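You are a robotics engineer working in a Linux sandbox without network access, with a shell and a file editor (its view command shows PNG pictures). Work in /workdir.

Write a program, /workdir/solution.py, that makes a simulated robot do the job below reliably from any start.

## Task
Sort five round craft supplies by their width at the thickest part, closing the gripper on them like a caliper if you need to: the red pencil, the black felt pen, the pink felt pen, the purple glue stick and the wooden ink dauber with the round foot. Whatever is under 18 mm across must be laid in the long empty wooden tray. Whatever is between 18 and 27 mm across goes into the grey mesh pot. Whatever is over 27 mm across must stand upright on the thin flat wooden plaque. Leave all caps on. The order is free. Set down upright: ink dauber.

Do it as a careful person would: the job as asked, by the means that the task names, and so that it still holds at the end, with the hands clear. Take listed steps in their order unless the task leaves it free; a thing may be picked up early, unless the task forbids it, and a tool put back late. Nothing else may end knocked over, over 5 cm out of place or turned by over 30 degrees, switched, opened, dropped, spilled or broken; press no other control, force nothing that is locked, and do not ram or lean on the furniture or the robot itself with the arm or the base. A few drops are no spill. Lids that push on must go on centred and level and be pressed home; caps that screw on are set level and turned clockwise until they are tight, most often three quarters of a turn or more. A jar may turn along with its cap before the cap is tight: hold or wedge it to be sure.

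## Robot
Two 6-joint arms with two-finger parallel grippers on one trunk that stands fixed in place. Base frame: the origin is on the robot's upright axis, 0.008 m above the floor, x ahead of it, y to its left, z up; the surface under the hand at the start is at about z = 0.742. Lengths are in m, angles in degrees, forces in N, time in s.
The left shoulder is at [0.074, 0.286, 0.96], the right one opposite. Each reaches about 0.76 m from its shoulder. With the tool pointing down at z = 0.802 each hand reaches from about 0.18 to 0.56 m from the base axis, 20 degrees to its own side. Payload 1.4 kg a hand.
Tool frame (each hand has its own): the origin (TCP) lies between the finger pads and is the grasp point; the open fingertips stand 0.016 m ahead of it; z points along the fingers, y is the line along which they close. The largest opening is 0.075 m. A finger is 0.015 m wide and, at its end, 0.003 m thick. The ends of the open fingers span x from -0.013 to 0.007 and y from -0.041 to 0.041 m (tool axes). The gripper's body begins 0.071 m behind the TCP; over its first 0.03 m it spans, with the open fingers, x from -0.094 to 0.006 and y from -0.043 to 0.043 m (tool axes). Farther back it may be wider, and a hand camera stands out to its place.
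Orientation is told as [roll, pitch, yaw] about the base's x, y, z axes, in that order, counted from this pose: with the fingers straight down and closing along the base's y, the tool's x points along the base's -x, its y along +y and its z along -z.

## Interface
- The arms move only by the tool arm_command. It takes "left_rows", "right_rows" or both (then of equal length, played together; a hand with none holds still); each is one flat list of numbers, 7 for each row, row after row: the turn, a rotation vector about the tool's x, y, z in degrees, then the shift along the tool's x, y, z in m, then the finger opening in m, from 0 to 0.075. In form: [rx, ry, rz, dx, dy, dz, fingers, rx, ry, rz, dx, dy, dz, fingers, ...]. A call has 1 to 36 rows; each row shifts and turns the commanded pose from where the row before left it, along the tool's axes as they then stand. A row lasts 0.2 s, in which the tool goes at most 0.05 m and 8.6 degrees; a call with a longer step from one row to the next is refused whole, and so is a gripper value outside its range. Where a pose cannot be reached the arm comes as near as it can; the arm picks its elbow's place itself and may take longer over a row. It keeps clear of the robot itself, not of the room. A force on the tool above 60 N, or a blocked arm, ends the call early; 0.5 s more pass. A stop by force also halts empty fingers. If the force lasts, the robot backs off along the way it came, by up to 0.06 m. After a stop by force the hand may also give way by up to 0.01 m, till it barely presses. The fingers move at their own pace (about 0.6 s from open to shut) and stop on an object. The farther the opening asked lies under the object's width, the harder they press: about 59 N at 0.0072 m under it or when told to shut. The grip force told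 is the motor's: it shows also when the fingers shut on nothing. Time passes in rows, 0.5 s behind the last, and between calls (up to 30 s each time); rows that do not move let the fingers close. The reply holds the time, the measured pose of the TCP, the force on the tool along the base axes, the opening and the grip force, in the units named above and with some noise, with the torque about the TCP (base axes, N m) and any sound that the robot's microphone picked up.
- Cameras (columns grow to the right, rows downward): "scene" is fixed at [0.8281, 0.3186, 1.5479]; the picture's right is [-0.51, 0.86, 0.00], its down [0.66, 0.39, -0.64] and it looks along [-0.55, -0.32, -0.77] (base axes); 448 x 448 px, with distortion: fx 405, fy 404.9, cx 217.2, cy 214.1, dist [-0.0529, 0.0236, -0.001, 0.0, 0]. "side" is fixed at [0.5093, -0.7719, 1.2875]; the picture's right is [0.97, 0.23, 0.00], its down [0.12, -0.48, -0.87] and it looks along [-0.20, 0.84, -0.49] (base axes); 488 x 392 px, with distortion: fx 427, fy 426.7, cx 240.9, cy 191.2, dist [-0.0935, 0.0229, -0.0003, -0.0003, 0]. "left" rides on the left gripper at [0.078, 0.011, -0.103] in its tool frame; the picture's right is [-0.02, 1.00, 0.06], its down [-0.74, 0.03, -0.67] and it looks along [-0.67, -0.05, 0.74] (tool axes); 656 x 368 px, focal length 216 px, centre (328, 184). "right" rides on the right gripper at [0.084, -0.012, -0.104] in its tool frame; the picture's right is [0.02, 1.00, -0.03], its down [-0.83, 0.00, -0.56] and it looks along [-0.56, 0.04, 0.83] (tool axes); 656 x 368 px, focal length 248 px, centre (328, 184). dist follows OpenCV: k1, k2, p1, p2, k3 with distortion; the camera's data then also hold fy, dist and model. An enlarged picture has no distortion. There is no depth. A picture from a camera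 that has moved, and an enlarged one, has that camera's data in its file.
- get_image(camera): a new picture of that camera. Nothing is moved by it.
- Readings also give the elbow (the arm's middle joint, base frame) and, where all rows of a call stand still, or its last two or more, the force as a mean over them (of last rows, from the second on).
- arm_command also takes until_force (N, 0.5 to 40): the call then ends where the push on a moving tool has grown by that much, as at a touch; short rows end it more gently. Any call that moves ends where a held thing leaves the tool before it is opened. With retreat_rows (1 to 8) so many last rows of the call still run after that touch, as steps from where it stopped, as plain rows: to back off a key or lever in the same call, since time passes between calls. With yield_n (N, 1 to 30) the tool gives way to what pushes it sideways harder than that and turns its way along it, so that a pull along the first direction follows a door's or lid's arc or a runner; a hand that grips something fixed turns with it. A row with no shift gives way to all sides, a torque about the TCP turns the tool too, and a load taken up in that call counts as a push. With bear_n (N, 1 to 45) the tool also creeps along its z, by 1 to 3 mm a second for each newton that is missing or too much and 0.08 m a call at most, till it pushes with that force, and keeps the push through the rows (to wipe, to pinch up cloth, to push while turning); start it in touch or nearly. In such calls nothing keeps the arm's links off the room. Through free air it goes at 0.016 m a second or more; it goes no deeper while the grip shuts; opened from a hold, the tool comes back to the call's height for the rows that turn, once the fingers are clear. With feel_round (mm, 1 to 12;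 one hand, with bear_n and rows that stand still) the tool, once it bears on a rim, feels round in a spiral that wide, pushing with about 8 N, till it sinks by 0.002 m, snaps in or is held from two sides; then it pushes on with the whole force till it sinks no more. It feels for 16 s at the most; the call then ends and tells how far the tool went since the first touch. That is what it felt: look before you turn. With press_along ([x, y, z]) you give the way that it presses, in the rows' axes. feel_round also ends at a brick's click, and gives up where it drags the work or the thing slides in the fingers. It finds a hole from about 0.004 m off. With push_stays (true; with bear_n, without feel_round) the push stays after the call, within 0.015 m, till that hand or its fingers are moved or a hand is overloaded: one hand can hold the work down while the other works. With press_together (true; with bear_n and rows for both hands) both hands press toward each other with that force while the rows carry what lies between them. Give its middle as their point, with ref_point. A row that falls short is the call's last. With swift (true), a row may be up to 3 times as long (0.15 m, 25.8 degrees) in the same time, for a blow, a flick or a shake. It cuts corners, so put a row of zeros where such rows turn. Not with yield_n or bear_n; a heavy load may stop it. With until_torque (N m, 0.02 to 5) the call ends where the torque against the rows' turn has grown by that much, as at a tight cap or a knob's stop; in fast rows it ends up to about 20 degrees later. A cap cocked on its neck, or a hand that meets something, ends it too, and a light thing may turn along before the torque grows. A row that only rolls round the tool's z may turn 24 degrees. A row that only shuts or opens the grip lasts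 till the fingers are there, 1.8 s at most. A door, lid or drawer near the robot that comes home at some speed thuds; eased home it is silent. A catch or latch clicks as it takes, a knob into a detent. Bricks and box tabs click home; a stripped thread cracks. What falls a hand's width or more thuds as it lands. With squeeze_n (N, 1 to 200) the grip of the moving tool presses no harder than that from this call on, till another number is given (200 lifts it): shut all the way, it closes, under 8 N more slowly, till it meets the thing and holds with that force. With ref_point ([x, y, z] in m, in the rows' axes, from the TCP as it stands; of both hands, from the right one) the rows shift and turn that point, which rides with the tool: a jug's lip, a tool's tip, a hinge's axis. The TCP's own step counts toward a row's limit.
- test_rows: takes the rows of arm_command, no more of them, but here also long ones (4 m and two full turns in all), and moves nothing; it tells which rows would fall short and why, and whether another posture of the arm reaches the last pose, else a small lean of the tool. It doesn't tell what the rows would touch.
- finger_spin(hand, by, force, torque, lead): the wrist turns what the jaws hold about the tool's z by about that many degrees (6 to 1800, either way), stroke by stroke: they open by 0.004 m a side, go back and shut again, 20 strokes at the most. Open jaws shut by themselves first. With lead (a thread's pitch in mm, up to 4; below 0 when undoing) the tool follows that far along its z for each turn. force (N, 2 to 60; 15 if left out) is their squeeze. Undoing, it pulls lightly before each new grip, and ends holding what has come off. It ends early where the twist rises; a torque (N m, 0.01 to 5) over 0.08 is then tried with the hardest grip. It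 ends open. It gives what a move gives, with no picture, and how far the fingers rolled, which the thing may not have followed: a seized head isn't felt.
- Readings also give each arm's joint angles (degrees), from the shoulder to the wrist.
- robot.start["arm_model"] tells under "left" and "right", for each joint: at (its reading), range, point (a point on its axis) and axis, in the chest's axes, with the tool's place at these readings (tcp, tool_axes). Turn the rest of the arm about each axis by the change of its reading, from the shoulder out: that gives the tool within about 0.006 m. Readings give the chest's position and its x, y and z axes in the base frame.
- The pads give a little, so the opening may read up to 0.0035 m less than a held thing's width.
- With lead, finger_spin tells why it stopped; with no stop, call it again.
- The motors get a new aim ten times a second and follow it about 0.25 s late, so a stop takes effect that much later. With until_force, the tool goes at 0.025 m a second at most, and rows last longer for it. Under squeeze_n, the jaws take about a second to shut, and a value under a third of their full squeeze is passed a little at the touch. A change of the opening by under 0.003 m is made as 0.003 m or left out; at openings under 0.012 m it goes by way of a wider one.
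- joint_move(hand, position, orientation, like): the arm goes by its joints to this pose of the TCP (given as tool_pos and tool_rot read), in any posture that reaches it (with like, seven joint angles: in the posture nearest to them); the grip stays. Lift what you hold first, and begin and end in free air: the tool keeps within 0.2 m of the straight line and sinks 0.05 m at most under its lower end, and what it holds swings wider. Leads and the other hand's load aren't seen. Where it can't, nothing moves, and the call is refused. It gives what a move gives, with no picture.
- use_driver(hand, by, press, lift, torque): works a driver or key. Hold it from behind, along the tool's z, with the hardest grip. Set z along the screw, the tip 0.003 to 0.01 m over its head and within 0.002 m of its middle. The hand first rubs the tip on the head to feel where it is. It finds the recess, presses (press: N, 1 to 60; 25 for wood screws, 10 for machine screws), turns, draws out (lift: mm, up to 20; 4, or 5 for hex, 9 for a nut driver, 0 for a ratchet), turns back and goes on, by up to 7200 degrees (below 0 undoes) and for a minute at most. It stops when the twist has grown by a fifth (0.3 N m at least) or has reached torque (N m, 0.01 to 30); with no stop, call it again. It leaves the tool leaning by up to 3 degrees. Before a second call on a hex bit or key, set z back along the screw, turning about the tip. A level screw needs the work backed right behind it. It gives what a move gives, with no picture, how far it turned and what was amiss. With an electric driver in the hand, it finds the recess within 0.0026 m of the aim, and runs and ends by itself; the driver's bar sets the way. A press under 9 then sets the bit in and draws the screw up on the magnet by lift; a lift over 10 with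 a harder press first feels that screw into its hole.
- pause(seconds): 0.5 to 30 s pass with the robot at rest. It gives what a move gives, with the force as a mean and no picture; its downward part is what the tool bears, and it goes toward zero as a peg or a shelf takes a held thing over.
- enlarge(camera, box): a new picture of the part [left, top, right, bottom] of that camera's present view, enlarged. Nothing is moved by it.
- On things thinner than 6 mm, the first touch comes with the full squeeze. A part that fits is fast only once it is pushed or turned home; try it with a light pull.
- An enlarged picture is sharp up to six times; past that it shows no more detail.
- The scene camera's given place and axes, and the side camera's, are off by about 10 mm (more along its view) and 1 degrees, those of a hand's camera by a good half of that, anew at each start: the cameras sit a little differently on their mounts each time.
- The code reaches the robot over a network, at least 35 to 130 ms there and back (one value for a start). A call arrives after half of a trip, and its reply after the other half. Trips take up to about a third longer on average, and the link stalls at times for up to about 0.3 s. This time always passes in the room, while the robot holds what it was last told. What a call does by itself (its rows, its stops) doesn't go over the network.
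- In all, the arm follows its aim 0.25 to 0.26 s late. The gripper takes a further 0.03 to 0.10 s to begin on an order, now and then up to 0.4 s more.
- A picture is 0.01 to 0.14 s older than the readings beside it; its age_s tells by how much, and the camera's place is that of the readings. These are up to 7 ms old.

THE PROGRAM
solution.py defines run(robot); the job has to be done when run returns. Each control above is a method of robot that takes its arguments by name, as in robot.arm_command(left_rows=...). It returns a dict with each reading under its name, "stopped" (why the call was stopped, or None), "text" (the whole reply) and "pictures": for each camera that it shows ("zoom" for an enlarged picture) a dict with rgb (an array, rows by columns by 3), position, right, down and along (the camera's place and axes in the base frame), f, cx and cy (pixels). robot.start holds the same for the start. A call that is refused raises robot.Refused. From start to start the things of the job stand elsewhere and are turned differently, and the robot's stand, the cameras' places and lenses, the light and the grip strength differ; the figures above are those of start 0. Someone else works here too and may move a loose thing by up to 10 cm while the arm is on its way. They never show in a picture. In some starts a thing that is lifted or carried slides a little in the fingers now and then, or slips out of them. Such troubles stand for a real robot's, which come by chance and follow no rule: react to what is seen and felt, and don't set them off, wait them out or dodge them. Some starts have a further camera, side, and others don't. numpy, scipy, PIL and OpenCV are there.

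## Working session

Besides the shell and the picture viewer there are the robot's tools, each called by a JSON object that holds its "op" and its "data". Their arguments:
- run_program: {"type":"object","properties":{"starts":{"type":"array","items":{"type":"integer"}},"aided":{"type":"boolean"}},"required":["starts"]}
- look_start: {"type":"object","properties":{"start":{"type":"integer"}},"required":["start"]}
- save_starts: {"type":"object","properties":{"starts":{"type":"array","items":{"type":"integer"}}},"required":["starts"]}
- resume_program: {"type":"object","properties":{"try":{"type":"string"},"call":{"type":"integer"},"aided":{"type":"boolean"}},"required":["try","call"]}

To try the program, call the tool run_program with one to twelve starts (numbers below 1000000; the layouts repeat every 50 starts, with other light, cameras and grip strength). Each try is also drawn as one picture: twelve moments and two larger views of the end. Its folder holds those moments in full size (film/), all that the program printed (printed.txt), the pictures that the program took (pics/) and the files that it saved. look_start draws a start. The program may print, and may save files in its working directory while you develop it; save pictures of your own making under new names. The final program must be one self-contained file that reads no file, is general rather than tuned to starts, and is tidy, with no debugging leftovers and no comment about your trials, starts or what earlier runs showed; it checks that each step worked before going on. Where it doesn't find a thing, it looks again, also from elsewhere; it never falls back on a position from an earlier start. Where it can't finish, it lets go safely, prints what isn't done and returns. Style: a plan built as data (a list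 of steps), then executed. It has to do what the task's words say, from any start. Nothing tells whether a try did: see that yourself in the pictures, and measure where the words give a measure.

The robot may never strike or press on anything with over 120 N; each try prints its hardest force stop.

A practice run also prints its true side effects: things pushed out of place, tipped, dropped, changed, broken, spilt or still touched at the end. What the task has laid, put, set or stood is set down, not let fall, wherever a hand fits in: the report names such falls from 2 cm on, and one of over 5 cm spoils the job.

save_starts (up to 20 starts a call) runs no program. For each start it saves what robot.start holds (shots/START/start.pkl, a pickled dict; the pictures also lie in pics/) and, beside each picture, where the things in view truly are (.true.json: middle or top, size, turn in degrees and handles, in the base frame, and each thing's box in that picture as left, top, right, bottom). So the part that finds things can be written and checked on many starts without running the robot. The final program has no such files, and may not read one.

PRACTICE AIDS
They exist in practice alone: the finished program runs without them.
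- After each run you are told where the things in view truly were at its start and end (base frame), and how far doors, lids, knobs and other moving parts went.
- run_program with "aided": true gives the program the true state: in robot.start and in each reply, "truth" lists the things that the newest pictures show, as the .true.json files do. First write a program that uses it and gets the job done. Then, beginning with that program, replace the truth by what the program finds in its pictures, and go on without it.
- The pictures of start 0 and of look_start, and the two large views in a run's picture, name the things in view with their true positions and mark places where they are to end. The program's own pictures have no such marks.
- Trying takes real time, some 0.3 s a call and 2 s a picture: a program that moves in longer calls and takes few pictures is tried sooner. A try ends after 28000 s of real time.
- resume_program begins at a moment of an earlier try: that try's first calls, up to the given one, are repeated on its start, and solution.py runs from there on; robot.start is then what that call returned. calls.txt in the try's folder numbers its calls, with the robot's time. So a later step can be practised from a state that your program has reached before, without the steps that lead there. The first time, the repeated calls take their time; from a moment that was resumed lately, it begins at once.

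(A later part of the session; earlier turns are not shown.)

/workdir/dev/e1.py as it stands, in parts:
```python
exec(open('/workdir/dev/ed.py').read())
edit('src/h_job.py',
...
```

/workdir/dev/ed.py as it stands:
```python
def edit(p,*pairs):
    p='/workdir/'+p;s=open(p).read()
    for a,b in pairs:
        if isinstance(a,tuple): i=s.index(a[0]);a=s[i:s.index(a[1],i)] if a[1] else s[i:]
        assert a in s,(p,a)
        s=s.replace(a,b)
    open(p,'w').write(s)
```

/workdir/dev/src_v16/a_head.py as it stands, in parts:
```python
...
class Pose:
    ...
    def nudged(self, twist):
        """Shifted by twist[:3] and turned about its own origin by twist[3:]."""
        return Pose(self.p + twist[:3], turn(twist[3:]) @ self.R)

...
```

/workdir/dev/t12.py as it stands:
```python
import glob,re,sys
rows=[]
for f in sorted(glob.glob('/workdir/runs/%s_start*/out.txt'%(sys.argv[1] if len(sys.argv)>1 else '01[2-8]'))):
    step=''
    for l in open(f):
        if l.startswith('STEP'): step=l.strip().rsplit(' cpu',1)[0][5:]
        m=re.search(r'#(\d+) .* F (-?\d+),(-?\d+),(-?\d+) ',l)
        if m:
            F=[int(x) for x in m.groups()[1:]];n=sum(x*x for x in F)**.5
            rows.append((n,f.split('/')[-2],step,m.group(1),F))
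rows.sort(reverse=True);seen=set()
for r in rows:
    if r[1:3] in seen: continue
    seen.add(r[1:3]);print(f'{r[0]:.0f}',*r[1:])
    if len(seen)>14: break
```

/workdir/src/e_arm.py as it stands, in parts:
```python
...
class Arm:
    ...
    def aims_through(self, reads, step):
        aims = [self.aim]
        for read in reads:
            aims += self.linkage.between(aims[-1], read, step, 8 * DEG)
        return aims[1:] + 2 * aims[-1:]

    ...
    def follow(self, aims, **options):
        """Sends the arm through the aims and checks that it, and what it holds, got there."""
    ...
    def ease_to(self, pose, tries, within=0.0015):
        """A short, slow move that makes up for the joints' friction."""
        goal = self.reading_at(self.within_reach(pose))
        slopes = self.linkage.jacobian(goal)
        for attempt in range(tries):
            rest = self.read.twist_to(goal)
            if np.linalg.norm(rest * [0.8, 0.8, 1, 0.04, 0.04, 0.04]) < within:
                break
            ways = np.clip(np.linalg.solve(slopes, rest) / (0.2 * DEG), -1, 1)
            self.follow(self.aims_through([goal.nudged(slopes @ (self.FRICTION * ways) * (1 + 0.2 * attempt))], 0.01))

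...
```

```bash
cd /workdir && cat src/d_vision.py; cat dev/inj_drop.py dev/all.py mk.sh dev/s.sh
```

```text
# --------------------------------------------------------------------------- pictures

# Hue limits in degrees and least chroma, in the plane of log(R/G) and log(B/G) against the table's grey.
HUES = {"red": (-22, 21, 0.28), "orange": (-37, 0, 0.6), "pink": (15, 46, 0.36), "purple": (52, 92, 0.2),
        "wood": (-88, -28, 0.14)}
EDGE_NOISE = 0.7


def sample(image, pixels):
    """Values of an image at a two-dimensional array of pixel places."""
    return cv2.remap(image, pixels.astype(np.float32), None, cv2.INTER_LINEAR, borderMode=cv2.BORDER_REPLICATE)


def camera_pose(picture):
    axes = np.array([picture["right"], picture["down"], picture["along"]]).T
    return Pose(np.array(picture["position"], float), Rotation.from_matrix(axes).as_matrix())


@dataclass
class Edges:
    """Points of a shape, and where the picture shows its outline to pass them."""
    points: np.ndarray
    pixels: np.ndarray
    normals: np.ndarray

    def __getitem__(self, which):
        return Edges(self.points[which], self.pixels[which], self.normals[which])

    def __len__(self):
        return len(self.points)


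@dataclass
class Match:
    shape: Shape
    edges: Edges
    quality: float          # how well the visible outline and the colour agree, 0 to 1
    shown: float            # the share of the outline that is in view

    @property
    def evidence(self):
        return np.clip((self.quality - 0.58) / 0.35, -1, 1) * self.shown ** (0.5 if self.quality > 0.58 else 1)


class View:
    """A picture without distortion, its colour masks and its camera."""

    def __init__(self, picture, table, white=None):
        self.f = picture["f"]
        self.centre = np.array([picture["cx"], picture["cy"]]) - 0.5
        rgb = np.ascontiguousarray(picture["rgb"])
        if "dist" in picture:
            def lens(fy):
                return np.array([[self.f, 0, self.centre[0]], [0, fy, self.centre[1]], [0, 0, 1]])
            rgb = cv2.undistort(rgb, lens(picture["fy"]), np.array(picture["dist"], float), None, lens(self.f))
        self.pose = self.told = camera_pose(picture)
        self.size = np.array(rgb.shape[1::-1])
        self.noise = EDGE_NOISE
        self.eye = self.unknowns = self.robot = None    # the pose from the unknowns; these; where the robot shows
        self.rgb = cv2.GaussianBlur(rgb.astype(np.float32), (0, 0), 0.6) + 8
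        self.white = self.table_colour(table, white)
        self.rgb /= self.white
        self.masks = self.colour_masks()

    def project(self, points, pose=None):
        pose = pose or self.pose
        local = (points - pose.p) @ pose.R
        depth = local[..., 2]
        return local[..., :2] / np.maximum(depth, 1e-3)[..., None] * self.f + self.centre, depth

    def inside(self, pixels, margin=0):
        return np.all((pixels >= margin) & (pixels <= self.size - 1 - margin), axis=-1)

    def table_colour(self, table, before):
        """The colour of the bare table, which is about as it was before in this camera, or about grey."""
        spots = np.mgrid[0.24:0.7:0.005, -0.36:0.55:0.005, 0:1].reshape(3, -1).T + UP * table
        pixels = self.project(spots)[0]
        pixels = pixels[self.inside(pixels)].astype(int)
        white, leeway = (np.full(3, 180.0), 0.3) if before is None else (before, 0.15)
        for colours in (self.rgb[pixels[:, 1], pixels[:, 0]], self.rgb[::4, ::4].reshape(-1, 3)):
            colours = colours[(np.ptp(np.log(colours / white), axis=1) < leeway) & (colours[:, 1] > 0.5 * white[1])]
            if len(colours) > 100:
                low, high = np.percentile(colours[:, 1], [50, 95])
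                return np.median(colours[(colours[:, 1] >= low) & (colours[:, 1] <= high)], axis=0)
        return white

    def colour_masks(self):
        logs = np.log(self.rgb)
        red, blue = logs[..., 0] - logs[..., 1], logs[..., 2] - logs[..., 1]
        hue, chroma, light = np.degrees(np.arctan2(blue, red)), np.hypot(red, blue), logs.mean(axis=2)
        masks = {name: ramp(hue, low - 5, low + 5) * ramp(hue, high + 5, high - 5)
                 * ramp(chroma, 0.7 * least, 1.3 * least) for name, (low, high, least) in HUES.items()}
        masks["red"] = np.maximum(masks["red"], masks["orange"])
        masks["pink"] = np.maximum(masks["pink"], masks["red"] * cv2.dilate(masks["pink"], np.ones((7, 7))))
        masks["dark wood"] = masks["wood"] * 3 * ramp(red + 0.3 * chroma - 0.15 * light, 0.15, 0.9)
        masks["black"] = 2 * ramp(light + 1.4 * chroma, -0.45, -1.25)
        masks["grey"] = ramp(light, -0.1, -0.6) * ramp(chroma, 0.2, 0.12)
        return {name: mask.astype(np.float32) for name, mask in masks.items()}

    def paint(self, image, shape, value, grow=0):
        for part in shape.parts:
            points = shape.place(part)
            ahead = self.project(points)[1] - 0.01
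            front, back = np.nonzero((ahead > 0)[:, None] & (ahead <= 0))
            share = (ahead[front] / (ahead[front] - ahead[back]))[:, None]
            pixels = self.project(np.vstack([points[ahead > 0], points[front] * (1 - share) + points[back] * share]))[0]
            if len(pixels) > 2:
                hull = cv2.convexHull(np.round(pixels).astype(np.int32))
                cv2.fillConvexPoly(image, hull, value)
                if grow:
                    cv2.polylines(image, [hull], True, value, 2 * grow)

    def outline(self, shape, spacing=2.5):
        """Evenly spread points on a shape's silhouette, with their outward normals."""
        hulls, found = [], []
        for part in shape.parts:
            pixels, depth = self.project(shape.place(part))
            if depth.min() < 0.015:
                continue
            ring = cv2.convexHull(pixels.astype(np.float32), returnPoints=False)[:, 0]
            after = np.roll(ring, -1)
            sides = pixels[after] - pixels[ring]
            normals = unit(np.c_[sides[:, 1], -sides[:, 0]])
            way = np.r_[0, np.cumsum(np.linalg.norm(sides, axis=1))]
            count = int(np.clip(way[-1] / spacing, 12, 400 / spacing))
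            at = np.interp((np.arange(count) + 0.5) * way[-1] / count, way, np.arange(len(way)))
            side, share = at.astype(int), (at % 1)[:, None]
            hulls.append((normals, np.sum(normals * pixels[ring], axis=1)))
            found.append((part[ring[side]] * (1 - share) + part[after[side]] * share, normals[side]))
        if not found:
            return Edges(np.zeros((0, 3)), np.zeros((0, 2)), np.zeros((0, 2)))
        points, normals = (np.vstack(column) for column in zip(*found))
        edges = Edges(points, self.project(shape.place(points))[0], normals)
        for normals, reach in hulls if len(hulls) > 1 else []:
            edges = edges[np.any((edges.pixels + 1.5 * edges.normals) @ normals.T > reach + 0.5, axis=1)]
        return edges

    def lookup(self, image, pixels, beyond):
        columns, rows = np.moveaxis(np.clip(np.round(pixels), 0, self.size - 1).astype(int), -1, 0)
        return np.where(self.inside(pixels), image[rows, columns], beyond)


class Finder:
    """Looks for shapes of one colour in a view, leaving out what is hidden."""

    def __init__(self, view, mask, hidden):
        self.view, self.mask, self.hidden = view, mask, hidden

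    def visible(self, edges):
        clear = [self.view.lookup(self.hidden, edges.pixels + step * edges.normals, 1) == 0 for step in (-2, 0, 3)]
        return edges[np.all(clear, axis=0)]

    def scores(self, shape, shifts, slop):
        """For each shift of the shape: how much of its colour lies inside it, and how little outside."""
        view = self.view
        edges = view.outline(shape, spacing=7)
        if not len(edges):
            return np.zeros(len(shifts))
        rim = shape.place(edges.points)
        outward = edges.normals @ view.pose.R[:, :2].T
        pixel = view.project(rim)[1][:, None] / view.f
        thinnest = min(np.sort(np.ptp(part, axis=0))[1] for part in shape.parts)
        probes = np.array([rim - outward * min(slop + 0.002, 0.4 * thinnest), rim + outward * (slop + 2 * pixel)])
        pixels = view.project(probes + shifts[:, None, None])[0]
        values = view.lookup(self.mask, pixels, 0)
        seen = np.all(view.lookup(self.hidden, pixels, 1) == 0, axis=1)
        contrast = np.clip(values[:, 0] - values[:, 1], -1, 1) * seen
        return contrast.sum(axis=1) / (0.75 * seen.sum(axis=1) + 0.25 * len(edges))

    def trace(self, edges, reach):
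        """Moves outline points along their normals to where the colour ends."""
        steps = np.arange(-reach - 3, reach + 3.25, 0.5)
        pixels = edges.pixels[:, None] + steps[:, None] * edges.normals[:, None]
        mask, rgb = sample(self.mask, pixels), sample(self.view.rgb, pixels)
        drop = cv2.filter2D(mask, -1, np.array([[1, 1, 1, 0, 0, 0, -1, -1, -1]]) / 3)
        sharp = np.linalg.norm(np.gradient(rgb, axis=1), axis=2)
        merit = np.maximum(drop, 0) * np.sqrt(sharp) * (1 - 0.4 * np.abs(steps) / reach) * (np.abs(steps) <= reach)
        rows, rough = np.arange(len(edges)), merit.argmax(axis=1)
        peak = np.clip((sharp * (np.abs(steps - steps[rough, None]) <= 1.5)).argmax(axis=1), 1, len(steps) - 2)
        before, top, after = (sharp[rows, peak + k] for k in (-1, 0, 1))
        fine = np.clip(0.25 * (after - before) / np.maximum(2 * top - before - after, 1e-6), -0.5, 0.5)
        moved = edges.pixels + (steps[peak] + fine)[:, None] * edges.normals
        return Edges(edges.points, moved, edges.normals)[(drop[rows, rough] > 0.15) & (top > 0.012)]

    def misses(self, shape, edges):
        return np.sum((self.view.project(shape.place(edges.points))[0] - edges.pixels) * edges.normals, axis=1)

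    def fit(self, shape, freedom, reaches=(6, 4, 3, 2.5)):
        """Snaps a shape to the picture; freedom's columns are its likely changes."""
        start, about = shape, shape.middle
        amounts = np.zeros(freedom.shape[1])
        grain = max(1.0, 0.001 * self.view.f / np.linalg.norm(about - self.view.pose.p))
        for reach in reaches:
            outline = self.view.outline(shape)
            shown = self.visible(outline)
            edges = self.trace(shown, reach * grain) if len(shown) else shown
            if len(edges) < 8:
                return Match(shape, edges, 0.0, len(shown) / max(len(outline), 1))
            misses = self.misses(shape, edges)
            slopes = np.array([self.misses(start.varied(freedom @ (amounts + 0.01 * way), about), edges) - misses
                               for way in np.eye(len(amounts))]).T / 0.01
            step = np.zeros_like(amounts)
            for scale in (reach / 2, reach / 4, reach / 4):
                weights = 1 / (1 + ((misses + slopes @ step) / (scale * grain))**2) * min(1, 30 / len(edges))
                weighted = slopes.T * weights / (0.5 * grain)**2
                step = -np.linalg.solve(weighted @ slopes + np.eye(len(step)), weighted @ misses + amounts)
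            amounts += step
            shape = start.varied(freedom @ amounts, about)
        edges = edges[np.abs(self.misses(shape, edges)) < 1.3 * grain]
        return Match(shape, edges, len(edges) / len(shown) * min(1, self.fill(shape) / 0.6),
                     len(shown) / len(outline))

    def fill(self, shape):
        """The share of a shape's visible area that has its colour."""
        area = np.zeros_like(self.hidden)
        self.view.paint(area, shape, 1)
        values = self.mask[(area > 0) & (self.hidden == 0)]
        return np.minimum(values, 1).mean() if len(values) else 0.0

    def spill(self, shape, halo, others):
        """The share of the halo round a shape that has its colour without belonging to other shapes."""
        area = np.zeros_like(self.hidden)
        self.view.paint(area, Shape(halo, shape.pose), 1)
        self.view.paint(area, shape, 0, 1)
        size = np.count_nonzero(area)
        for other in others:
            self.view.paint(area, other, 0, 2)
        return np.minimum(self.mask[(area > 0) & (self.hidden == 0)], 1).sum() / max(size, 1)

    def sweep(self, kind, posture, spots, stretch, count=4):
        """The shapes that score best among those resting on any of the spots, each in another place."""
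        def resting(spot, yaw):
            return Shape(kind.parts, resting_pose(kind, posture, spot, yaw, stretch), stretch)

        pixels = self.view.project(spots + UP * resting(np.zeros(3), 0).middle[2])[0]
        spots = spots[self.view.lookup(cv2.dilate(self.mask, None) * (self.hidden == 0), pixels, 0) > 0.3]
        is_round = posture == STANDING and kind.length > kind.width
        yaws = [0] if is_round else np.arange(0, kind.turns, min(10 * DEG, 1.5 * kind.width / kind.length))
        tiles, found = np.floor(spots[:, :2] / 0.1) @ [100, 1], []
        for tile in np.unique(tiles):
            here = spots[tiles == tile]
            centre = here.mean(axis=0)
            scores = np.array([self.scores(resting(centre, yaw), here - centre, 0.003) for yaw in yaws])
            yaw, spot = np.unravel_index(scores.argmax(), scores.shape)
            found.append((scores.max(), resting(here[spot], yaws[yaw])))
        return [shape for score, shape in sorted(found, key=lambda entry: -entry[0])[:count] if score > 0.2]

    def mark_shown(self, shape, mark):
        """By how much a mark shows better at its place than it would with the shape turned end for end."""
        heights, places = np.vstack(shape.parts)[:, 2], np.linspace(*mark.span, 9)
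        along = shape.pose.R[:, 2]
        across = unit(np.cross(along, self.view.pose.p - shape.middle))
        points = shape.place(np.array([places, heights.min() + heights.max() - places])[..., None] * UP)
        points += np.cross(across, along) * mark.radius
        step = np.dot(mark.step, [across, along])
        pixels = self.view.project(np.array([points, points - step, points + step]))[0]
        patch, *sides = (sample(self.view.rgb, row) for row in pixels)
        shown = ramp(np.linalg.norm(patch - sides, axis=-1).min(axis=0).mean(axis=1), 0, 0.3)
        shown[self.view.lookup(self.hidden, pixels, 1).any(axis=(0, 2))] = 0.25
        return shown[0] - shown[1]

_DONE=set()
@_wrap(Job,'place')
def _(old,j,t):
    if t.name not in _DONE and t.name in _DROP:
        _DONE.add(t.name);a=t.carrier;tool=a.tool();rng=np.random.default_rng(int(abs(tool.p[0])*1e6))
        way=(j.target(t).middle-tool.p)*[1,1,0]*rng.uniform(.1,.8)
        if t.name==DAUBER: goal=Pose(tool.p+way+UP*.02,turn(UP*rng.uniform(-.7,.7))@tool.R@turn([0,-.55,0]))
        elif t.name==GLUE: goal=tool.shifted(way*.4+UP*.08)
        else: goal=tool.shifted(way+UP*.01)
        j.travel(a,goal);a.set_fingers(.05);a.set_fingers(0);_p('INJECTED DROP',t.name)
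        raise Trouble('injected: the held thing left the tool')
    return old(j,t)
_DROP=SUPPLIES
cd /workdir; if [ "$1" = final ]; then cat src/*.py > solution.py; else cat src/*.py dev/harness.py $@ > solution.py; fi; python -m py_compile solution.py && wc -l solution.py
# summary of the latest (or given) run
cd /workdir/runs; r=${1:-$(ls | tail -1 | cut -c1-3)}
for d in $(ls -d ${r}_start* | sort -t t -k3 -n); do echo "== $d $(grep '^    #' $d/out.txt | tail -1 | awk '{print $1,$2}') $(grep -o 'glue stick: [0-9.]*' $d/out.txt| head -1)"; grep -n -E "TROUBLE|CRASH|Error|PRINT Not|thud|-> False" $d/out.txt | cut -c1-${2:-170} | head -${3:-8}; done
```

```bash
cd /workdir && python - <<'E'
exec(open('dev/ed.py').read())
edit('src/e_arm.py',("""            self.follow(self.aims_through([goal.nudged(slopes @ (self.FRICTION * ways) * (1 + 0.2 * attempt))], 0.01))""",
"""            aim = goal.nudged(slopes @ (self.FRICTION * ways) * (1 + 0.2 * attempt))
            self.follow(self.aims_through([aim], 0.005))"""))
E
sh mk.sh
```

```text
1582 solution.py
```

{"op": "run_program", "data": {"starts": [68,118,70,71,72,73]}}

```text
start 68: the program ran to its end; ended at 277 s after 136 calls; force stops 0; side effects: none; picture: runs/019_start68/film.png
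truly, at the start (base frame, m): black felt pen middle [0.258, 0.226, 0.761], turned -94.0 degrees; pencil tray top [0.395, 0.175, 0.758], turned -100.0 degrees; pink felt pen middle [0.228, -0.062, 0.761], turned -94.0 degrees; red pencil middle [0.284, -0.253, 0.758], turned -117.0 degrees; ink dauber middle [0.393, -0.141, 0.787], turned -8.0 degrees; plaque 2 face top [0.419, -0.25, 0.759], turned 85.0 degrees; glue stick middle [0.476, -0.264, 0.795], turned -93.0 degrees; pen pot top [0.418, -0.064, 0.759], turned 140.0 degrees; glue stick cap middle [0.476, -0.264, 0.833], turned -93.0 degrees; wooden plaque middle [0.419, -0.25, 0.757], turned 85.0 degrees; crumpled pink paper ball middle [0.426, -0.388, 0.769], turned -140.0 degrees; rubber stamp middle [0.504, -0.339, 0.792], turned -52.0 degrees; pencil tray middle [0.395, 0.175, 0.761], turned -100.0 degrees; black felt pen cap middle [0.208, 0.23, 0.761], turned -94.0 degrees; pen pot middle [0.418, -0.064, 0.805], turned 140.0 degrees; lilac blossom paper middle [0.621, 0.342, 0.756], its own corners [[0.663, 0.414, 0.755], [0.652, 0.264, 0.755], [0.652, 0.264, 0.755], [0.662, 0.414, 0.755]], 51% lying open
truly, at the end (base frame, m): black felt pen middle [0.427, 0.171, 0.764], turned -10.0 degrees; pencil tray top [0.395, 0.175, 0.758], turned -100.0 degrees; pink felt pen middle [0.358, 0.179, 0.764], turned 170.0 degrees; red pencil middle [0.393, 0.168, 0.761], turned -100.0 degrees; ink dauber middle [0.417, -0.251, 0.791], turned -66.0 degrees; plaque 2 face top [0.419, -0.25, 0.759], turned 85.0 degrees; glue stick middle [0.417, -0.064, 0.799], turned -104.0 degrees; pen pot top [0.418, -0.064, 0.759], turned 140.0 degrees; crumpled pink paper ball middle [0.426, -0.388, 0.769], turned -140.0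 degrees; pink felt pen cap middle [0.367, 0.229, 0.764], turned 170.0 degrees; rubber stamp middle [0.504, -0.339, 0.792], turned -52.0 degrees; wooden plaque middle [0.419, -0.25, 0.757], turned 85.0 degrees; crumpled green paper ball middle [0.54, 0.602, 0.769], turned -144.0 degrees; pencil tray middle [0.395, 0.175, 0.761], turned -100.0 degrees; red paper vase middle [0.615, 0.497, 0.778], turned -134.0 degrees; shavings tray middle [0.621, -0.413, 0.78], turned -93.0 degrees
truly, parts that move: sharpener crank turns from 0 (shut) to 360 (open) degrees: 0 at the start, 0 to 0 on the way, 0 at the end; ink pad lid turns from 0 (shut) to 120 (open) degrees: -0 at the start, -0 to -0 on the way, -0 at the end

start 118: the program ran to its end; ended at 267 s after 129 calls; force stops 0; side effects: none; picture: runs/019_start118/film.png
truly, at the start (base frame, m): black felt pen middle [0.258, 0.226, 0.761], turned -94.0 degrees; pencil tray top [0.395, 0.175, 0.758], turned -100.0 degrees; pink felt pen middle [0.228, -0.062, 0.761], turned -94.0 degrees; red pencil middle [0.284, -0.253, 0.758], turned -117.0 degrees; ink dauber middle [0.393, -0.141, 0.787], turned -8.0 degrees; plaque 2 face top [0.419, -0.25, 0.759], turned 85.0 degrees; glue stick middle [0.476, -0.264, 0.795], turned -93.0 degrees; pen pot top [0.418, -0.064, 0.759], turned 140.0 degrees; glue stick cap middle [0.476, -0.264, 0.833], turned -93.0 degrees; wooden plaque middle [0.419, -0.25, 0.757], turned 85.0 degrees; crumpled pink paper ball middle [0.426, -0.388, 0.769], turned -140.0 degrees; rubber stamp middle [0.504, -0.339, 0.792], turned -52.0 degrees; pencil tray middle [0.395, 0.175, 0.761], turned -100.0 degrees; black felt pen cap middle [0.208, 0.23, 0.761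], turned -94.0 degrees; pen pot middle [0.418, -0.064, 0.805], turned 140.0 degrees; lilac blossom paper middle [0.621, 0.342, 0.756], its own corners [[0.663, 0.414, 0.755], [0.652, 0.264, 0.755], [0.652, 0.264, 0.755], [0.662, 0.414, 0.755]], 51% lying open
truly, at the end (base frame, m): black felt pen middle [0.36, 0.176, 0.764], turned 170.0 degrees; pencil tray top [0.395, 0.175, 0.758], turned -100.0 degrees; pink felt pen middle [0.427, 0.165, 0.764], turned 170.0 degrees; red pencil middle [0.385, 0.17, 0.761], turned -100.0 degrees; ink dauber middle [0.417, -0.251, 0.791], turned -47.0 degrees; plaque 2 face top [0.419, -0.25, 0.759], turned 85.0 degrees; glue stick middle [0.418, -0.065, 0.799], turned -64.0 degrees; pen pot top [0.418, -0.064, 0.759], turned 140.0 degrees; crumpled pink paper ball middle [0.426, -0.388, 0.769], turned -140.0 degrees; black felt pen cap middle [0.369, 0.226, 0.764], turned 170.0 degrees; rubber stamp middle [0.504, -0.339, 0.792], turned -52.0 degrees; wooden plaque middle [0.419, -0.25, 0.757], turned 85.0 degrees; crumpled green paper ball middle [0.54, 0.602, 0.769], turned -144.0 degrees; pink felt pen cap middle [0.435, 0.215, 0.764], turned 170.0 degrees; pencil tray middle [0.395, 0.175, 0.761], turned -100.0 degrees; cotton swab middle [0.608, 0.497, 0.8], turned -76.0 degrees
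truly, parts that move: ink pad lid turns from 0 (shut) to 120 (open) degrees: -0 at the start, -0 to -0 on the way, -0 at the end

start 70: the program ran to its end; ended at 265 s after 130 calls; force stops 0; side effects: none; picture: runs/019_start70/film.png
truly, at the start (base frame, m): black felt pen middle [0.328, 0.185, 0.76], turned -96.0 degrees; pencil tray top [0.388, 0.037, 0.757], turned -17.0 degrees; pink felt pen middle [0.286, -0.102, 0.76], turned -96.0 degrees; red pencil middle [0.313, -0.316, 0.758], turned -79.0 degrees; ink dauber middle [0.37, -0.323, 0.787], turned 133.0 degrees; plaque 2 face top [0.51, -0.348, 0.758], turned 7.0 degrees; glue stick middle [0.421, -0.233, 0.791], turned -81.0 degrees; pen pot top [0.533, -0.184, 0.758], turned 126.0 degrees; glue stick cap middle [0.421, -0.233, 0.825], turned -81.0 degrees; wooden plaque middle [0.51, -0.348, 0.756], turned 7.0 degrees; pen pot middle [0.533, -0.184, 0.8], turned 126.0 degrees; black felt pen cap middle [0.278, 0.19, 0.76], turned -96.0 degrees; crumpled pink paper ball middle [0.482, -0.449, 0.767], turned -92.0 degrees; rubber stamp middle [0.617, -0.39, 0.791], turned -119.0 degrees; pink felt pen cap middle [0.235, -0.097, 0.76], turned -96.0 degrees; pencil tray middle [0.388, 0.037, 0.76], turned -17.0 degrees
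truly, at the end (base frame, m): black felt pen middle [0.4, 0.069, 0.763], turned -107.0 degrees; pencil tray top [0.389, 0.038, 0.757], turned -17.0 degrees; pink felt pen middle [0.381, 0.003, 0.763], turned -107.0 degrees; red pencil middle [0.387, 0.037, 0.761], turned 163.0 degrees; ink dauber middle [0.509, -0.348, 0.791], turned 132.0 degrees; plaque 2 face top [0.51, -0.348, 0.758], turned 7.0 degrees; glue stick middle [0.535, -0.179, 0.794], turned -56.0 degrees; pen pot top [0.533, -0.184, 0.758], turned 126.0 degrees; crumpled pink paper ball middle [0.482, -0.449, 0.767], turned -92.0 degrees; wooden plaque middle [0.51, -0.348, 0.756], turned 7.0 degrees; rubber stamp middle [0.617, -0.39, 0.791], turned -119.0 degrees; crumpled green paper ball middle [0.61, 0.608, 0.768], turned -96.0 degrees; glue stick cap middle [0.535, -0.179, 0.829], turned -56.0 degrees; pen pot middle [0.533, -0.184, 0.8], turned 126.0 degrees
truly, parts that move: ink pad lid turns from 0 (shut) to 120 (open) degrees: -0 at the start, -0 to -0 on the way, -0 at the end; sharpener crank turns from 0 (shut) to 360 (open) degrees: 0 at the start, 0 to 0 on the way, 0 at the end

start 71: the program ran to its end; ended at 228 s after 122 calls; force stops 0; side effects: none; picture: runs/019_start71/film.png
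truly, at the start (base frame, m): black felt pen middle [0.328, 0.185, 0.763], turned -97.0 degrees; pencil tray top [0.395, 0.025, 0.76], turned -7.0 degrees; pink felt pen middle [0.282, -0.101, 0.763], turned -97.0 degrees; red pencil middle [0.362, -0.259, 0.761], turned 173.0 degrees; ink dauber middle [0.433, -0.317, 0.79], turned -49.0 degrees; plaque 2 face top [0.548, -0.295, 0.761], turned -118.0 degrees; glue stick middle [0.416, -0.21, 0.799], turned -80.0 degrees; pen pot top [0.539, -0.159, 0.761], turned 3.0 degrees; glue stick cap middle [0.416, -0.21, 0.838], turned -80.0 degrees; wooden plaque middle [0.548, -0.295, 0.759], turned -118.0 degrees; black felt pen cap middle [0.277, 0.191, 0.763], turned -97.0 degrees; pen pot middle [0.539, -0.159, 0.805], turned 3.0 degrees; crumpled pink paper ball middle [0.53, -0.459, 0.77], turned -118.0 degrees; rubber stamp middle [0.641, -0.368, 0.794], turned -48.0 degrees; pink felt pen cap middle [0.232, -0.095, 0.763], turned -97.0 degrees; pencil tray middle [0.395, 0.025, 0.763], turned -7.0 degrees
truly, at the end (base frame, m): black felt pen middle [0.402, 0.058, 0.766], turned -97.0 degrees; pencil tray top [0.395, 0.025, 0.76], turned -7.0 degrees; pink felt pen middle [0.392, -0.009, 0.766], turned -97.0 degrees; red pencil middle [0.396, 0.024, 0.764], turned 173.0 degrees; ink dauber middle [0.548, -0.296, 0.794], turned -47.0 degrees; plaque 2 face top [0.548, -0.295, 0.761], turned -118.0 degrees; glue stick middle [0.541, -0.159, 0.803], turned -98.0 degrees; pen pot top [0.539, -0.159, 0.761], turned 3.0 degrees; crumpled pink paper ball middle [0.53, -0.459, 0.77], turned -118.0 degrees; wooden plaque middle [0.548, -0.295, 0.759], turned -118.0 degrees; crumpled green paper ball middle [0.613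, 0.606, 0.77], turned -97.0 degrees; rubber stamp middle [0.641, -0.368, 0.794], turned -48.0 degrees; sharpener crank middle [0.667, -0.525, 0.811], turned to 0.0 degrees (shut 0.0, open 360.0); glue stick cap middle [0.541, -0.159, 0.842], turned -98.0 degrees
truly, parts that move: ink pad lid turns from 0 (shut) to 120 (open) degrees: -0 at the start, -0 to -0 on the way, -0 at the end; sharpener crank turns from 0 (shut) to 360 (open) degrees: 0 at the start, 0 to 0 on the way, 0 at the end

start 72: the program ran to its end; ended at 248 s after 128 calls; force stops 0; side effects: none; picture: runs/019_start72/film.png
truly, at the start (base frame, m): black felt pen middle [0.317, 0.214, 0.753], turned -89.0 degrees; pencil tray top [0.382, 0.076, 0.75], turned -82.0 degrees; pink felt pen middle [0.31, -0.076, 0.753], turned -89.0 degrees; red pencil middle [0.354, -0.211, 0.751], turned -60.0 degrees; ink dauber middle [0.467, -0.182, 0.78], turned -154.0 degrees; plaque 2 face top [0.578, -0.189, 0.751], turned -98.0 degrees; glue stick middle [0.499, -0.299, 0.789], turned -104.0 degrees; pen pot top [0.581, -0.056, 0.752], turned -166.0 degrees; glue stick cap middle [0.499, -0.299, 0.827], turned -104.0 degrees; black felt pen cap middle [0.266, 0.214, 0.753], turned -89.0 degrees; crumpled pink paper ball middle [0.588, -0.403, 0.76], turned -50.0 degrees; wooden plaque middle [0.578, -0.189, 0.749], turned -98.0 degrees; pencil tray middle [0.382, 0.076, 0.753], turned -82.0 degrees; pink felt pen cap middle [0.259, -0.076, 0.753], turned -89.0 degrees; lilac blossom paper middle [0.669, 0.358, 0.749], its own corners [[0.704, 0.434, 0.747], [0.706, 0.284, 0.747], [0.706, 0.284, 0.748], [0.704, 0.434, 0.748]], 51% lying open; rubber stamp middle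 [0.69, -0.285, 0.784], turned -128.0 degrees
truly, at the end (base frame, m): black felt pen middle [0.414, 0.082, 0.756], turned -173.0 degrees; pencil tray top [0.382, 0.077, 0.75], turned -82.0 degrees; pink felt pen middle [0.38, 0.075, 0.756], turned -172.0 degrees; red pencil middle [0.348, 0.07, 0.754], turned 98.0 degrees; ink dauber middle [0.579, -0.191, 0.784], turned -156.0 degrees; plaque 2 face top [0.578, -0.189, 0.751], turned -98.0 degrees; glue stick middle [0.589, -0.055, 0.793], turned -98.0 degrees; pen pot top [0.581, -0.056, 0.752], turned -166.0 degrees; crumpled pink paper ball middle [0.588, -0.403, 0.76], turned -50.0 degrees; pink felt pen cap middle [0.373, 0.125, 0.756], turned -172.0 degrees; black felt pen cap middle [0.407, 0.132, 0.756], turned -173.0 degrees; cotton swab middle [0.641, 0.527, 0.783], turned -99.0 degrees; cotton swab middle [0.644, 0.527, 0.783], turned 20.0 degrees; cotton swab middle [0.644, 0.533, 0.783], turned 15.0 degrees; cotton swab middle [0.648, 0.522, 0.783], turned -7.0 degrees; cotton swab middle [0.649, 0.523, 0.783], turned -51.0 degrees
truly, parts that move: ink pad lid turns from 0 (shut) to 120 (open) degrees: -0 at the start, -0 to -0 on the way, -0 at the end

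start 73: the program ran to its end; ended at 282 s after 147 calls; force stops 0; side effects: none; picture: runs/019_start73/film.png
truly, at the start (base frame, m): black felt pen middle [0.251, 0.294, 0.764], turned -86.0 degrees; pencil tray top [0.315, 0.133, 0.761], turned 144.0 degrees; pink felt pen middle [0.26, 0.004, 0.764], turned -86.0 degrees; red pencil middle [0.289, -0.092, 0.761], turned 46.0 degrees; ink dauber middle [0.376, -0.24, 0.79], turned -32.0 degrees; plaque 2 face top [0.538, -0.146, 0.762], turned 26.0 degrees; glue stick middle [0.438, -0.054, 0.799], turned -81.0 degrees; pen pot top [0.526, 0.02, 0.761], turned 66.0 degrees; crumpled pink paper ball middle [0.548, -0.301, 0.771], turned -99.0 degrees; bone folder middle [0.521, 0.206, 0.761], turned -29.0 degrees; pencil tray middle [0.315, 0.133, 0.764], turned 144.0 degrees; black felt pen cap middle [0.201, 0.291, 0.764], turned -86.0 degrees; rubber stamp middle [0.608, -0.237, 0.795], turned -102.0 degrees; wooden plaque middle [0.538, -0.146, 0.76], turned 26.0 degrees; glue stick cap middle [0.438, -0.054, 0.837], turned -81.0 degrees; lilac blossom paper middle [0.596, 0.456, 0.759], its own corners [[0.627, 0.533, 0.758], [0.637, 0.384, 0.758], [0.637, 0.384, 0.758], [0.627, 0.533, 0.758]], 51% lying open
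truly, at the end (base frame, m): black felt pen middle [0.297, 0.104, 0.767], turned -126.0 degrees; pencil tray top [0.315, 0.133, 0.761], turned 144.0 degrees; pink felt pen middle [0.317, 0.131, 0.767], turned -126.0 degrees; red pencil middle [0.335, 0.161, 0.764], turned -36.0 degrees; ink dauber middle [0.537, -0.146, 0.794], turned -25.0 degrees; plaque 2 face top [0.538, -0.146, 0.762], turned 26.0 degrees; glue stick middle [0.526, 0.022, 0.802], turned -69.0 degrees; pen pot top [0.526, 0.02, 0.761], turned 66.0 degrees; pink felt pen cap middle [0.276, 0.161, 0.767], turned -126.0 degrees; crumpled pink paper ball middle [0.548, -0.301, 0.771], turned -99.0 degrees; black felt pen cap middle [0.256, 0.134, 0.767], turned -126.0 degrees; crumpled green paper ball middle [0.455, 0.76, 0.772], turned -86.0 degrees; lilac blossom paper middle [0.596, 0.456, 0.759], its own corners [[0.627, 0.533, 0.758], [0.637, 0.384, 0.758], [0.637, 0.384, 0.758], [0.627, 0.533, 0.758]], 51% lying open; pencil tray middle [0.315, 0.133, 0.764], turned 144.0 degrees; bone folder middle [0.521, 0.206, 0.761], turned -29.0 degrees
truly, parts that move: sharpener crank turns from 0 (shut) to 360 (open) degrees: 0 at the start, 0 to 0 on the way, 0 at the end; ink pad lid turns from 0 (shut) to 120 (open) degrees: -0 at the start, -0 to -0 on the way, -0 at the end
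```

```bash
cd /workdir && sh dev/s.sh 019 && python dev/t12.py 019 | head -5 && sh mk.sh dev/inj_drop.py dev/all.py
```

```text
== 019_start68 #136 277s glue stick: 24.4
== 019_start70 #130 265s glue stick: 22.5
== 019_start71 #122 228s glue stick: 25.6
== 019_start72 #128 248s glue stick: 25.5
== 019_start73 #147 282s glue stick: 25.0
== 019_start118 #129 267s glue stick: 25.0
14 019_start118 place red pencil 112 [-8, -12, 0]
12 019_start68 pick red pencil 108 [-3, -2, 11]
11 019_start118 pick red pencil 107 [-4, 0, 10]
10 019_start73 pick black felt pen 69 [-2, 1, 10]
10 019_start70 place glue stick 82 [-9, -2, -4]
1596 solution.py
```

{"op": "run_program", "data": {"starts": [74,76,77,79], "aided": true}}

```text
start 74: the program ran to its end; ended at 555 s after 266 calls; force stops 0; side effects: none; picture: runs/020_start74/film.png
truly, at the start (base frame, m): black felt pen middle [0.291, 0.271, 0.754], turned -96.0 degrees; pencil tray top [0.306, 0.09, 0.751], turned 158.0 degrees; pink felt pen middle [0.25, -0.016, 0.754], turned -96.0 degrees; red pencil middle [0.273, -0.094, 0.751], turned -159.0 degrees; ink dauber middle [0.301, -0.242, 0.78], turned -94.0 degrees; plaque 2 face top [0.542, -0.14, 0.752], turned 85.0 degrees; glue stick middle [0.386, -0.131, 0.789], turned -78.0 degrees; pen pot top [0.527, -0.034, 0.752], turned 2.0 degrees; black felt pen cap middle [0.241, 0.277, 0.754], turned -96.0 degrees; glue stick cap middle [0.386, -0.131, 0.827], turned -78.0 degrees; pencil tray middle [0.306, 0.09, 0.754], turned 158.0 degrees; bone folder middle [0.542, 0.075, 0.751], turned -17.0 degrees; lilac blossom paper middle [0.659, 0.371, 0.749], its own corners [[0.703, 0.442, 0.748], [0.687, 0.293, 0.748], [0.686, 0.293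, 0.748], [0.703, 0.442, 0.748]], 51% lying open; pink felt pen cap middle [0.199, -0.011, 0.754], turned -96.0 degrees; red paper vase middle [0.656, 0.529, 0.768], turned -117.0 degrees; pen pot middle [0.527, -0.034, 0.796], turned 2.0 degrees
truly, at the end (base frame, m): black felt pen middle [0.318, 0.119, 0.757], turned -112.0 degrees; pencil tray top [0.302, 0.088, 0.751], turned 158.0 degrees; pink felt pen middle [0.303, 0.082, 0.757], turned -112.0 degrees; red pencil middle [0.291, 0.056, 0.754], turned -22.0 degrees; ink dauber middle [0.543, -0.142, 0.784], turned 163.0 degrees; plaque 2 face top [0.542, -0.14, 0.752], turned 85.0 degrees; glue stick middle [0.523, -0.035, 0.792], turned -97.0 degrees; pen pot top [0.527, -0.034, 0.752], turned 2.0 degrees; crumpled pink paper ball middle [0.425, -0.307, 0.762], turned -113.0 degrees; crumpled green paper ball middle [0.517, 0.66, 0.761], turned -49.0 degrees; rubber stamp middle [0.538, -0.327, 0.785], turned -119.0 degrees; black felt pen cap middle [0.271, 0.138, 0.757], turned -112.0 degrees; pink felt pen cap middle [0.256, 0.101, 0.757], turned -112.0 degrees; shavings tray middle [0.633, -0.385, 0.773], turned -96.0 degrees; red paper vase middle [0.656, 0.529, 0.768], turned -117.0 degrees
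truly, parts that move: sharpener crank turns from 0 (shut) to 360 (open) degrees: 0 at the start, 0 to 0 on the way, 0 at the end; ink pad lid turns from 0 (shut) to 120 (open) degrees: -0 at the start, -0 to -0 on the way, -0 at the end

start 76: the program ran to its end; ended at 579 s after 271 calls; force stops 0; side effects: none; picture: runs/020_start76/film.png
truly, at the start (base frame, m): black felt pen middle [0.29, 0.291, 0.756], turned -93.0 degrees; pencil tray top [0.384, 0.144, 0.753], turned 179.0 degrees; pink felt pen middle [0.266, 0.002, 0.756], turned -93.0 degrees; red pencil middle [0.31, -0.124, 0.753], turned -35.0 degrees; ink dauber middle [0.379, -0.205, 0.782], turned 36.0 degrees; plaque 2 face top [0.475, -0.175, 0.754], turned -82.0 degrees; glue stick middle [0.399, -0.089, 0.79], turned -76.0 degrees; pen pot top [0.498, -0.025, 0.753], turned 87.0 degrees; glue stick cap middle [0.399, -0.089, 0.828], turned -76.0 degrees; black felt pen cap middle [0.239, 0.294, 0.756], turned -93.0 degrees; pink felt pen cap middle [0.215, 0.005, 0.756], turned -93.0 degrees; pencil tray middle [0.384, 0.144, 0.756], turned 179.0 degrees; wooden plaque middle [0.475, -0.175, 0.752], turned -82.0 degrees; pen pot middle [0.498, -0.025, 0.796], turned 87.0 degrees; crumpled pink paper ball middle [0.492, -0.315, 0.764], turned -139.0 degrees; bone folder middle [0.583, 0.153, 0.753], turned -27.0 degrees
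truly, at the end (base frame, m): black felt pen middle [0.387, 0.178, 0.759], turned 89.0 degrees; pencil tray top [0.384, 0.144, 0.753], turned 179.0 degrees; pink felt pen middle [0.386, 0.143, 0.759], turned 89.0 degrees; red pencil middle [0.381, 0.11, 0.756], turned -1.0 degrees; ink dauber middle [0.474, -0.174, 0.786], turned 10.0 degrees; plaque 2 face top [0.475, -0.175, 0.754], turned -82.0 degrees; glue stick middle [0.51, -0.019, 0.794], turned 41.0 degrees; pen pot top [0.498, -0.025, 0.753], turned 87.0 degrees; crumpled pink paper ball middle [0.492, -0.315, 0.764], turned -139.0 degrees; black felt pen cap middle [0.336, 0.179, 0.759], turned 89.0 degrees; pink felt pen cap middle [0.336, 0.144, 0.759], turned 89.0 degrees; wooden plaque middle [0.475, -0.175, 0.752], turned -82.0 degrees; pencil tray middle [0.384, 0.144, 0.756], turned 179.0 degrees; crumpled green paper ball middle [0.544, 0.732, 0.763], turned -93.0 degrees; rubber stamp middle [0.6, -0.268, 0.787], turned -68.0 degrees
truly, parts that move: ink pad lid turns from 0 (shut) to 120 (open) degrees: -0 at the start, -0 to -0 on the way, -0 at the end

start 77: the program ran to its end; ended at 628 s after 282 calls; force stops 0; side effects: none; picture: runs/020_start77/film.png
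truly, at the start (base frame, m): black felt pen middle [0.251, 0.303, 0.764], turned -90.0 degrees; pencil tray top [0.284, 0.153, 0.761], turned 47.0 degrees; pink felt pen middle [0.241, 0.013, 0.764], turned -90.0 degrees; red pencil middle [0.305, -0.129, 0.762], turned -95.0 degrees; ink dauber middle [0.351, -0.132, 0.791], turned 167.0 degrees; plaque 2 face top [0.427, -0.145, 0.762], turned -60.0 degrees; glue stick middle [0.415, -0.055, 0.799], turned -87.0 degrees; pen pot top [0.514, 0.043, 0.762], turned -76.0 degrees; crumpled pink paper ball middle [0.448, -0.284, 0.771], turned -44.0 degrees; wooden plaque middle [0.427, -0.145, 0.76], turned -60.0 degrees; bone folder middle [0.507, 0.168, 0.761], turned -27.0 degrees; rubber stamp middle [0.585, -0.265, 0.795], turned -105.0 degrees; pencil tray middle [0.284, 0.153, 0.764], turned 47.0 degrees; black felt pen cap middle [0.2, 0.303, 0.764], turned -90.0 degrees; glue stick cap middle [0.415, -0.055, 0.837], turned -87.0 degrees; lilac blossom paper middle [0.605, 0.443, 0.76], its own corners [[0.642, 0.518, 0.758], [0.641, 0.368, 0.758], [0.641, 0.368, 0.759], [0.641, 0.518, 0.759]], 51% lying open
truly, at the end (base frame, m): black felt pen middle [0.284, 0.152, 0.767], turned -43.0 degrees; pencil tray top [0.287, 0.148, 0.761], turned 47.0 degrees; pink felt pen middle [0.311, 0.131, 0.767], turned -126.0 degrees; red pencil middle [0.26, 0.171, 0.765], turned 47.0 degrees; ink dauber middle [0.43, -0.143, 0.795], turned -120.0 degrees; plaque 2 face top [0.427, -0.146, 0.762], turned -60.0 degrees; glue stick middle [0.515, 0.044, 0.803], turned -99.0 degrees; pen pot top [0.514, 0.043, 0.762], turned -76.0 degrees; crumpled pink paper ball middle [0.448, -0.284, 0.771], turned -44.0 degrees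; pencil tray middle [0.287, 0.148, 0.764], turned 47.0 degrees; crumpled green paper ball middle [0.484, 0.755, 0.771], turned -90.0 degrees; black felt pen cap middle [0.25, 0.115, 0.767], turned -43.0 degrees; wooden plaque middle [0.427, -0.146, 0.76], turned -60.0 degrees; rubber stamp middle [0.585, -0.265, 0.795], turned -105.0 degrees; pink felt pen cap middle [0.276, 0.094, 0.767], turned -126.0 degrees; bone folder middle [0.507, 0.168, 0.761], turned -27.0 degrees
truly, parts that move: sharpener crank turns from 0 (shut) to 360 (open) degrees: 0 at the start, 0 to 0 on the way, 0 at the end; ink pad lid turns from 0 (shut) to 120 (open) degrees: -0 at the start, -0 to -0 on the way, -0 at the end

start 79: the program ran to its end; ended at 376 s after 177 calls; force stops 0; side effects: none; picture: runs/020_start79/film.png
truly, at the start (base frame, m): black felt pen middle [0.272, 0.26, 0.766], turned -90.0 degrees; pencil tray top [0.313, 0.095, 0.762], turned -19.0 degrees; pink felt pen middle [0.265, -0.03, 0.766], turned -90.0 degrees; red pencil middle [0.33, -0.181, 0.763], turned -20.0 degrees; ink dauber middle [0.418, -0.294, 0.792], turned 84.0 degrees; plaque 2 face top [0.474, -0.238, 0.763], turned 89.0 degrees; glue stick middle [0.439, -0.128, 0.801], turned -90.0 degrees; pen pot top [0.523, -0.081, 0.764], turned -135.0 degrees; wooden plaque middle [0.474, -0.238, 0.762], turned 89.0 degrees; crumpled pink paper ball middle [0.518, -0.332, 0.774], turned -143.0 degrees; glue stick cap middle [0.439, -0.128, 0.839], turned -90.0 degrees; black felt pen cap middle [0.222, 0.259, 0.766], turned -90.0 degrees; rubber stamp middle [0.57, -0.199, 0.797], turned -87.0 degrees; pencil tray middle [0.313, 0.095, 0.766], turned -19.0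 degrees; pen pot middle [0.523, -0.081, 0.81], turned -135.0 degrees; lilac blossom paper middle [0.625, 0.403, 0.761], its own corners [[0.661, 0.478, 0.76], [0.662, 0.328, 0.76], [0.662, 0.328, 0.76], [0.661, 0.478, 0.76]], 51% lying open
truly, at the end (base frame, m): black felt pen middle [0.302, 0.136, 0.769], turned -99.0 degrees; pencil tray top [0.312, 0.092, 0.762], turned -19.0 degrees; pink felt pen middle [0.302, 0.06, 0.769], turned 71.0 degrees; red pencil middle [0.309, 0.095, 0.766], turned -19.0 degrees; ink dauber middle [0.473, -0.266, 0.796], turned 88.0 degrees; plaque 2 face top [0.474, -0.238, 0.763], turned 89.0 degrees; glue stick middle [0.524, -0.079, 0.805], turned -68.0 degrees; pen pot top [0.523, -0.081, 0.764], turned -135.0 degrees; crumpled pink paper ball middle [0.518, -0.332, 0.774], turned -143.0 degrees; wooden plaque middle [0.474, -0.238, 0.762], turned 89.0 degrees; black felt pen cap middle [0.252, 0.143, 0.769], turned -99.0 degrees; cotton swab middle [0.647, 0.513, 0.798], turned -110.0 degrees; lilac blossom paper middle [0.625, 0.403, 0.761], its own corners [[0.661, 0.478, 0.76], [0.662, 0.328, 0.76], [0.662, 0.328, 0.76], [0.661, 0.478, 0.76]], 51% lying open; cotton swab middle [0.65, 0.512, 0.798], turned 8.0 degrees; cotton swab middle [0.652, 0.519, 0.798], turned 3.0 degrees; cotton swab middle [0.653, 0.506, 0.798], turned -19.0 degrees
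truly, parts that move: ink pad lid turns from 0 (shut) to 120 (open) degrees: -0 at the start, -0 to -0 on the way, -0 at the end; sharpener crank turns from 0 (shut) to 360 (open) degrees: 0 at the start, 0 to 0 on the way, 0 at the end
```

```bash
cd /workdir && sh dev/s.sh 020 150 14; cat runs/020_start*/printed.txt | head; grep -h "PRINT All\|PRINT Not" runs/020_start*/out.txt
```

```text
== 020_start74 #266 554s glue stick: 25.1
154:    #95 207s r n3 p 391.2,-128.2,940.4 r -1,-29,26 F 0,0,0 g 49.8/0 heard: thud
377:TROUBLE check red pencil it is not seen in its place
== 020_start76 #271 579s glue stick: 24.7
92:    #55 130s l n3 p 416.8,-73.0,934.4 r -0,-30,-48 F 0,-0,0 g 49.7/0 heard: thud
360:TROUBLE place ink dauber stopped in row 5 (right hand): the held thing left the tool; the commanded pose is now the measured one
401:TROUBLE place ink dauber stopped in row 11 (right hand): the held thing left the tool; the commanded pose is now the measured one
== 020_start77 #282 628s glue stick: 24.7
67:    #40 109s l n3 p 439.8,-31.0,945.8 r -0,-32,-45 F -3,2,-2 g 50.7/0 heard: thud
243:TROUBLE place ink dauber the right arm did not get there
267:  -> False 30.2,15.6,94.0,-0.8,0.1,1.9
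== 020_start79 #177 376s glue stick: 25.2
149:    #90 215s r n3 p 441.8,-125.5,943.7 r 3,-28,19 F -4,-2,-2 g 50.3/0 heard: thud
PRINT All five supplies are sorted.
PRINT All five supplies are sorted.
PRINT All five supplies are sorted.
PRINT All five supplies are sorted.
```

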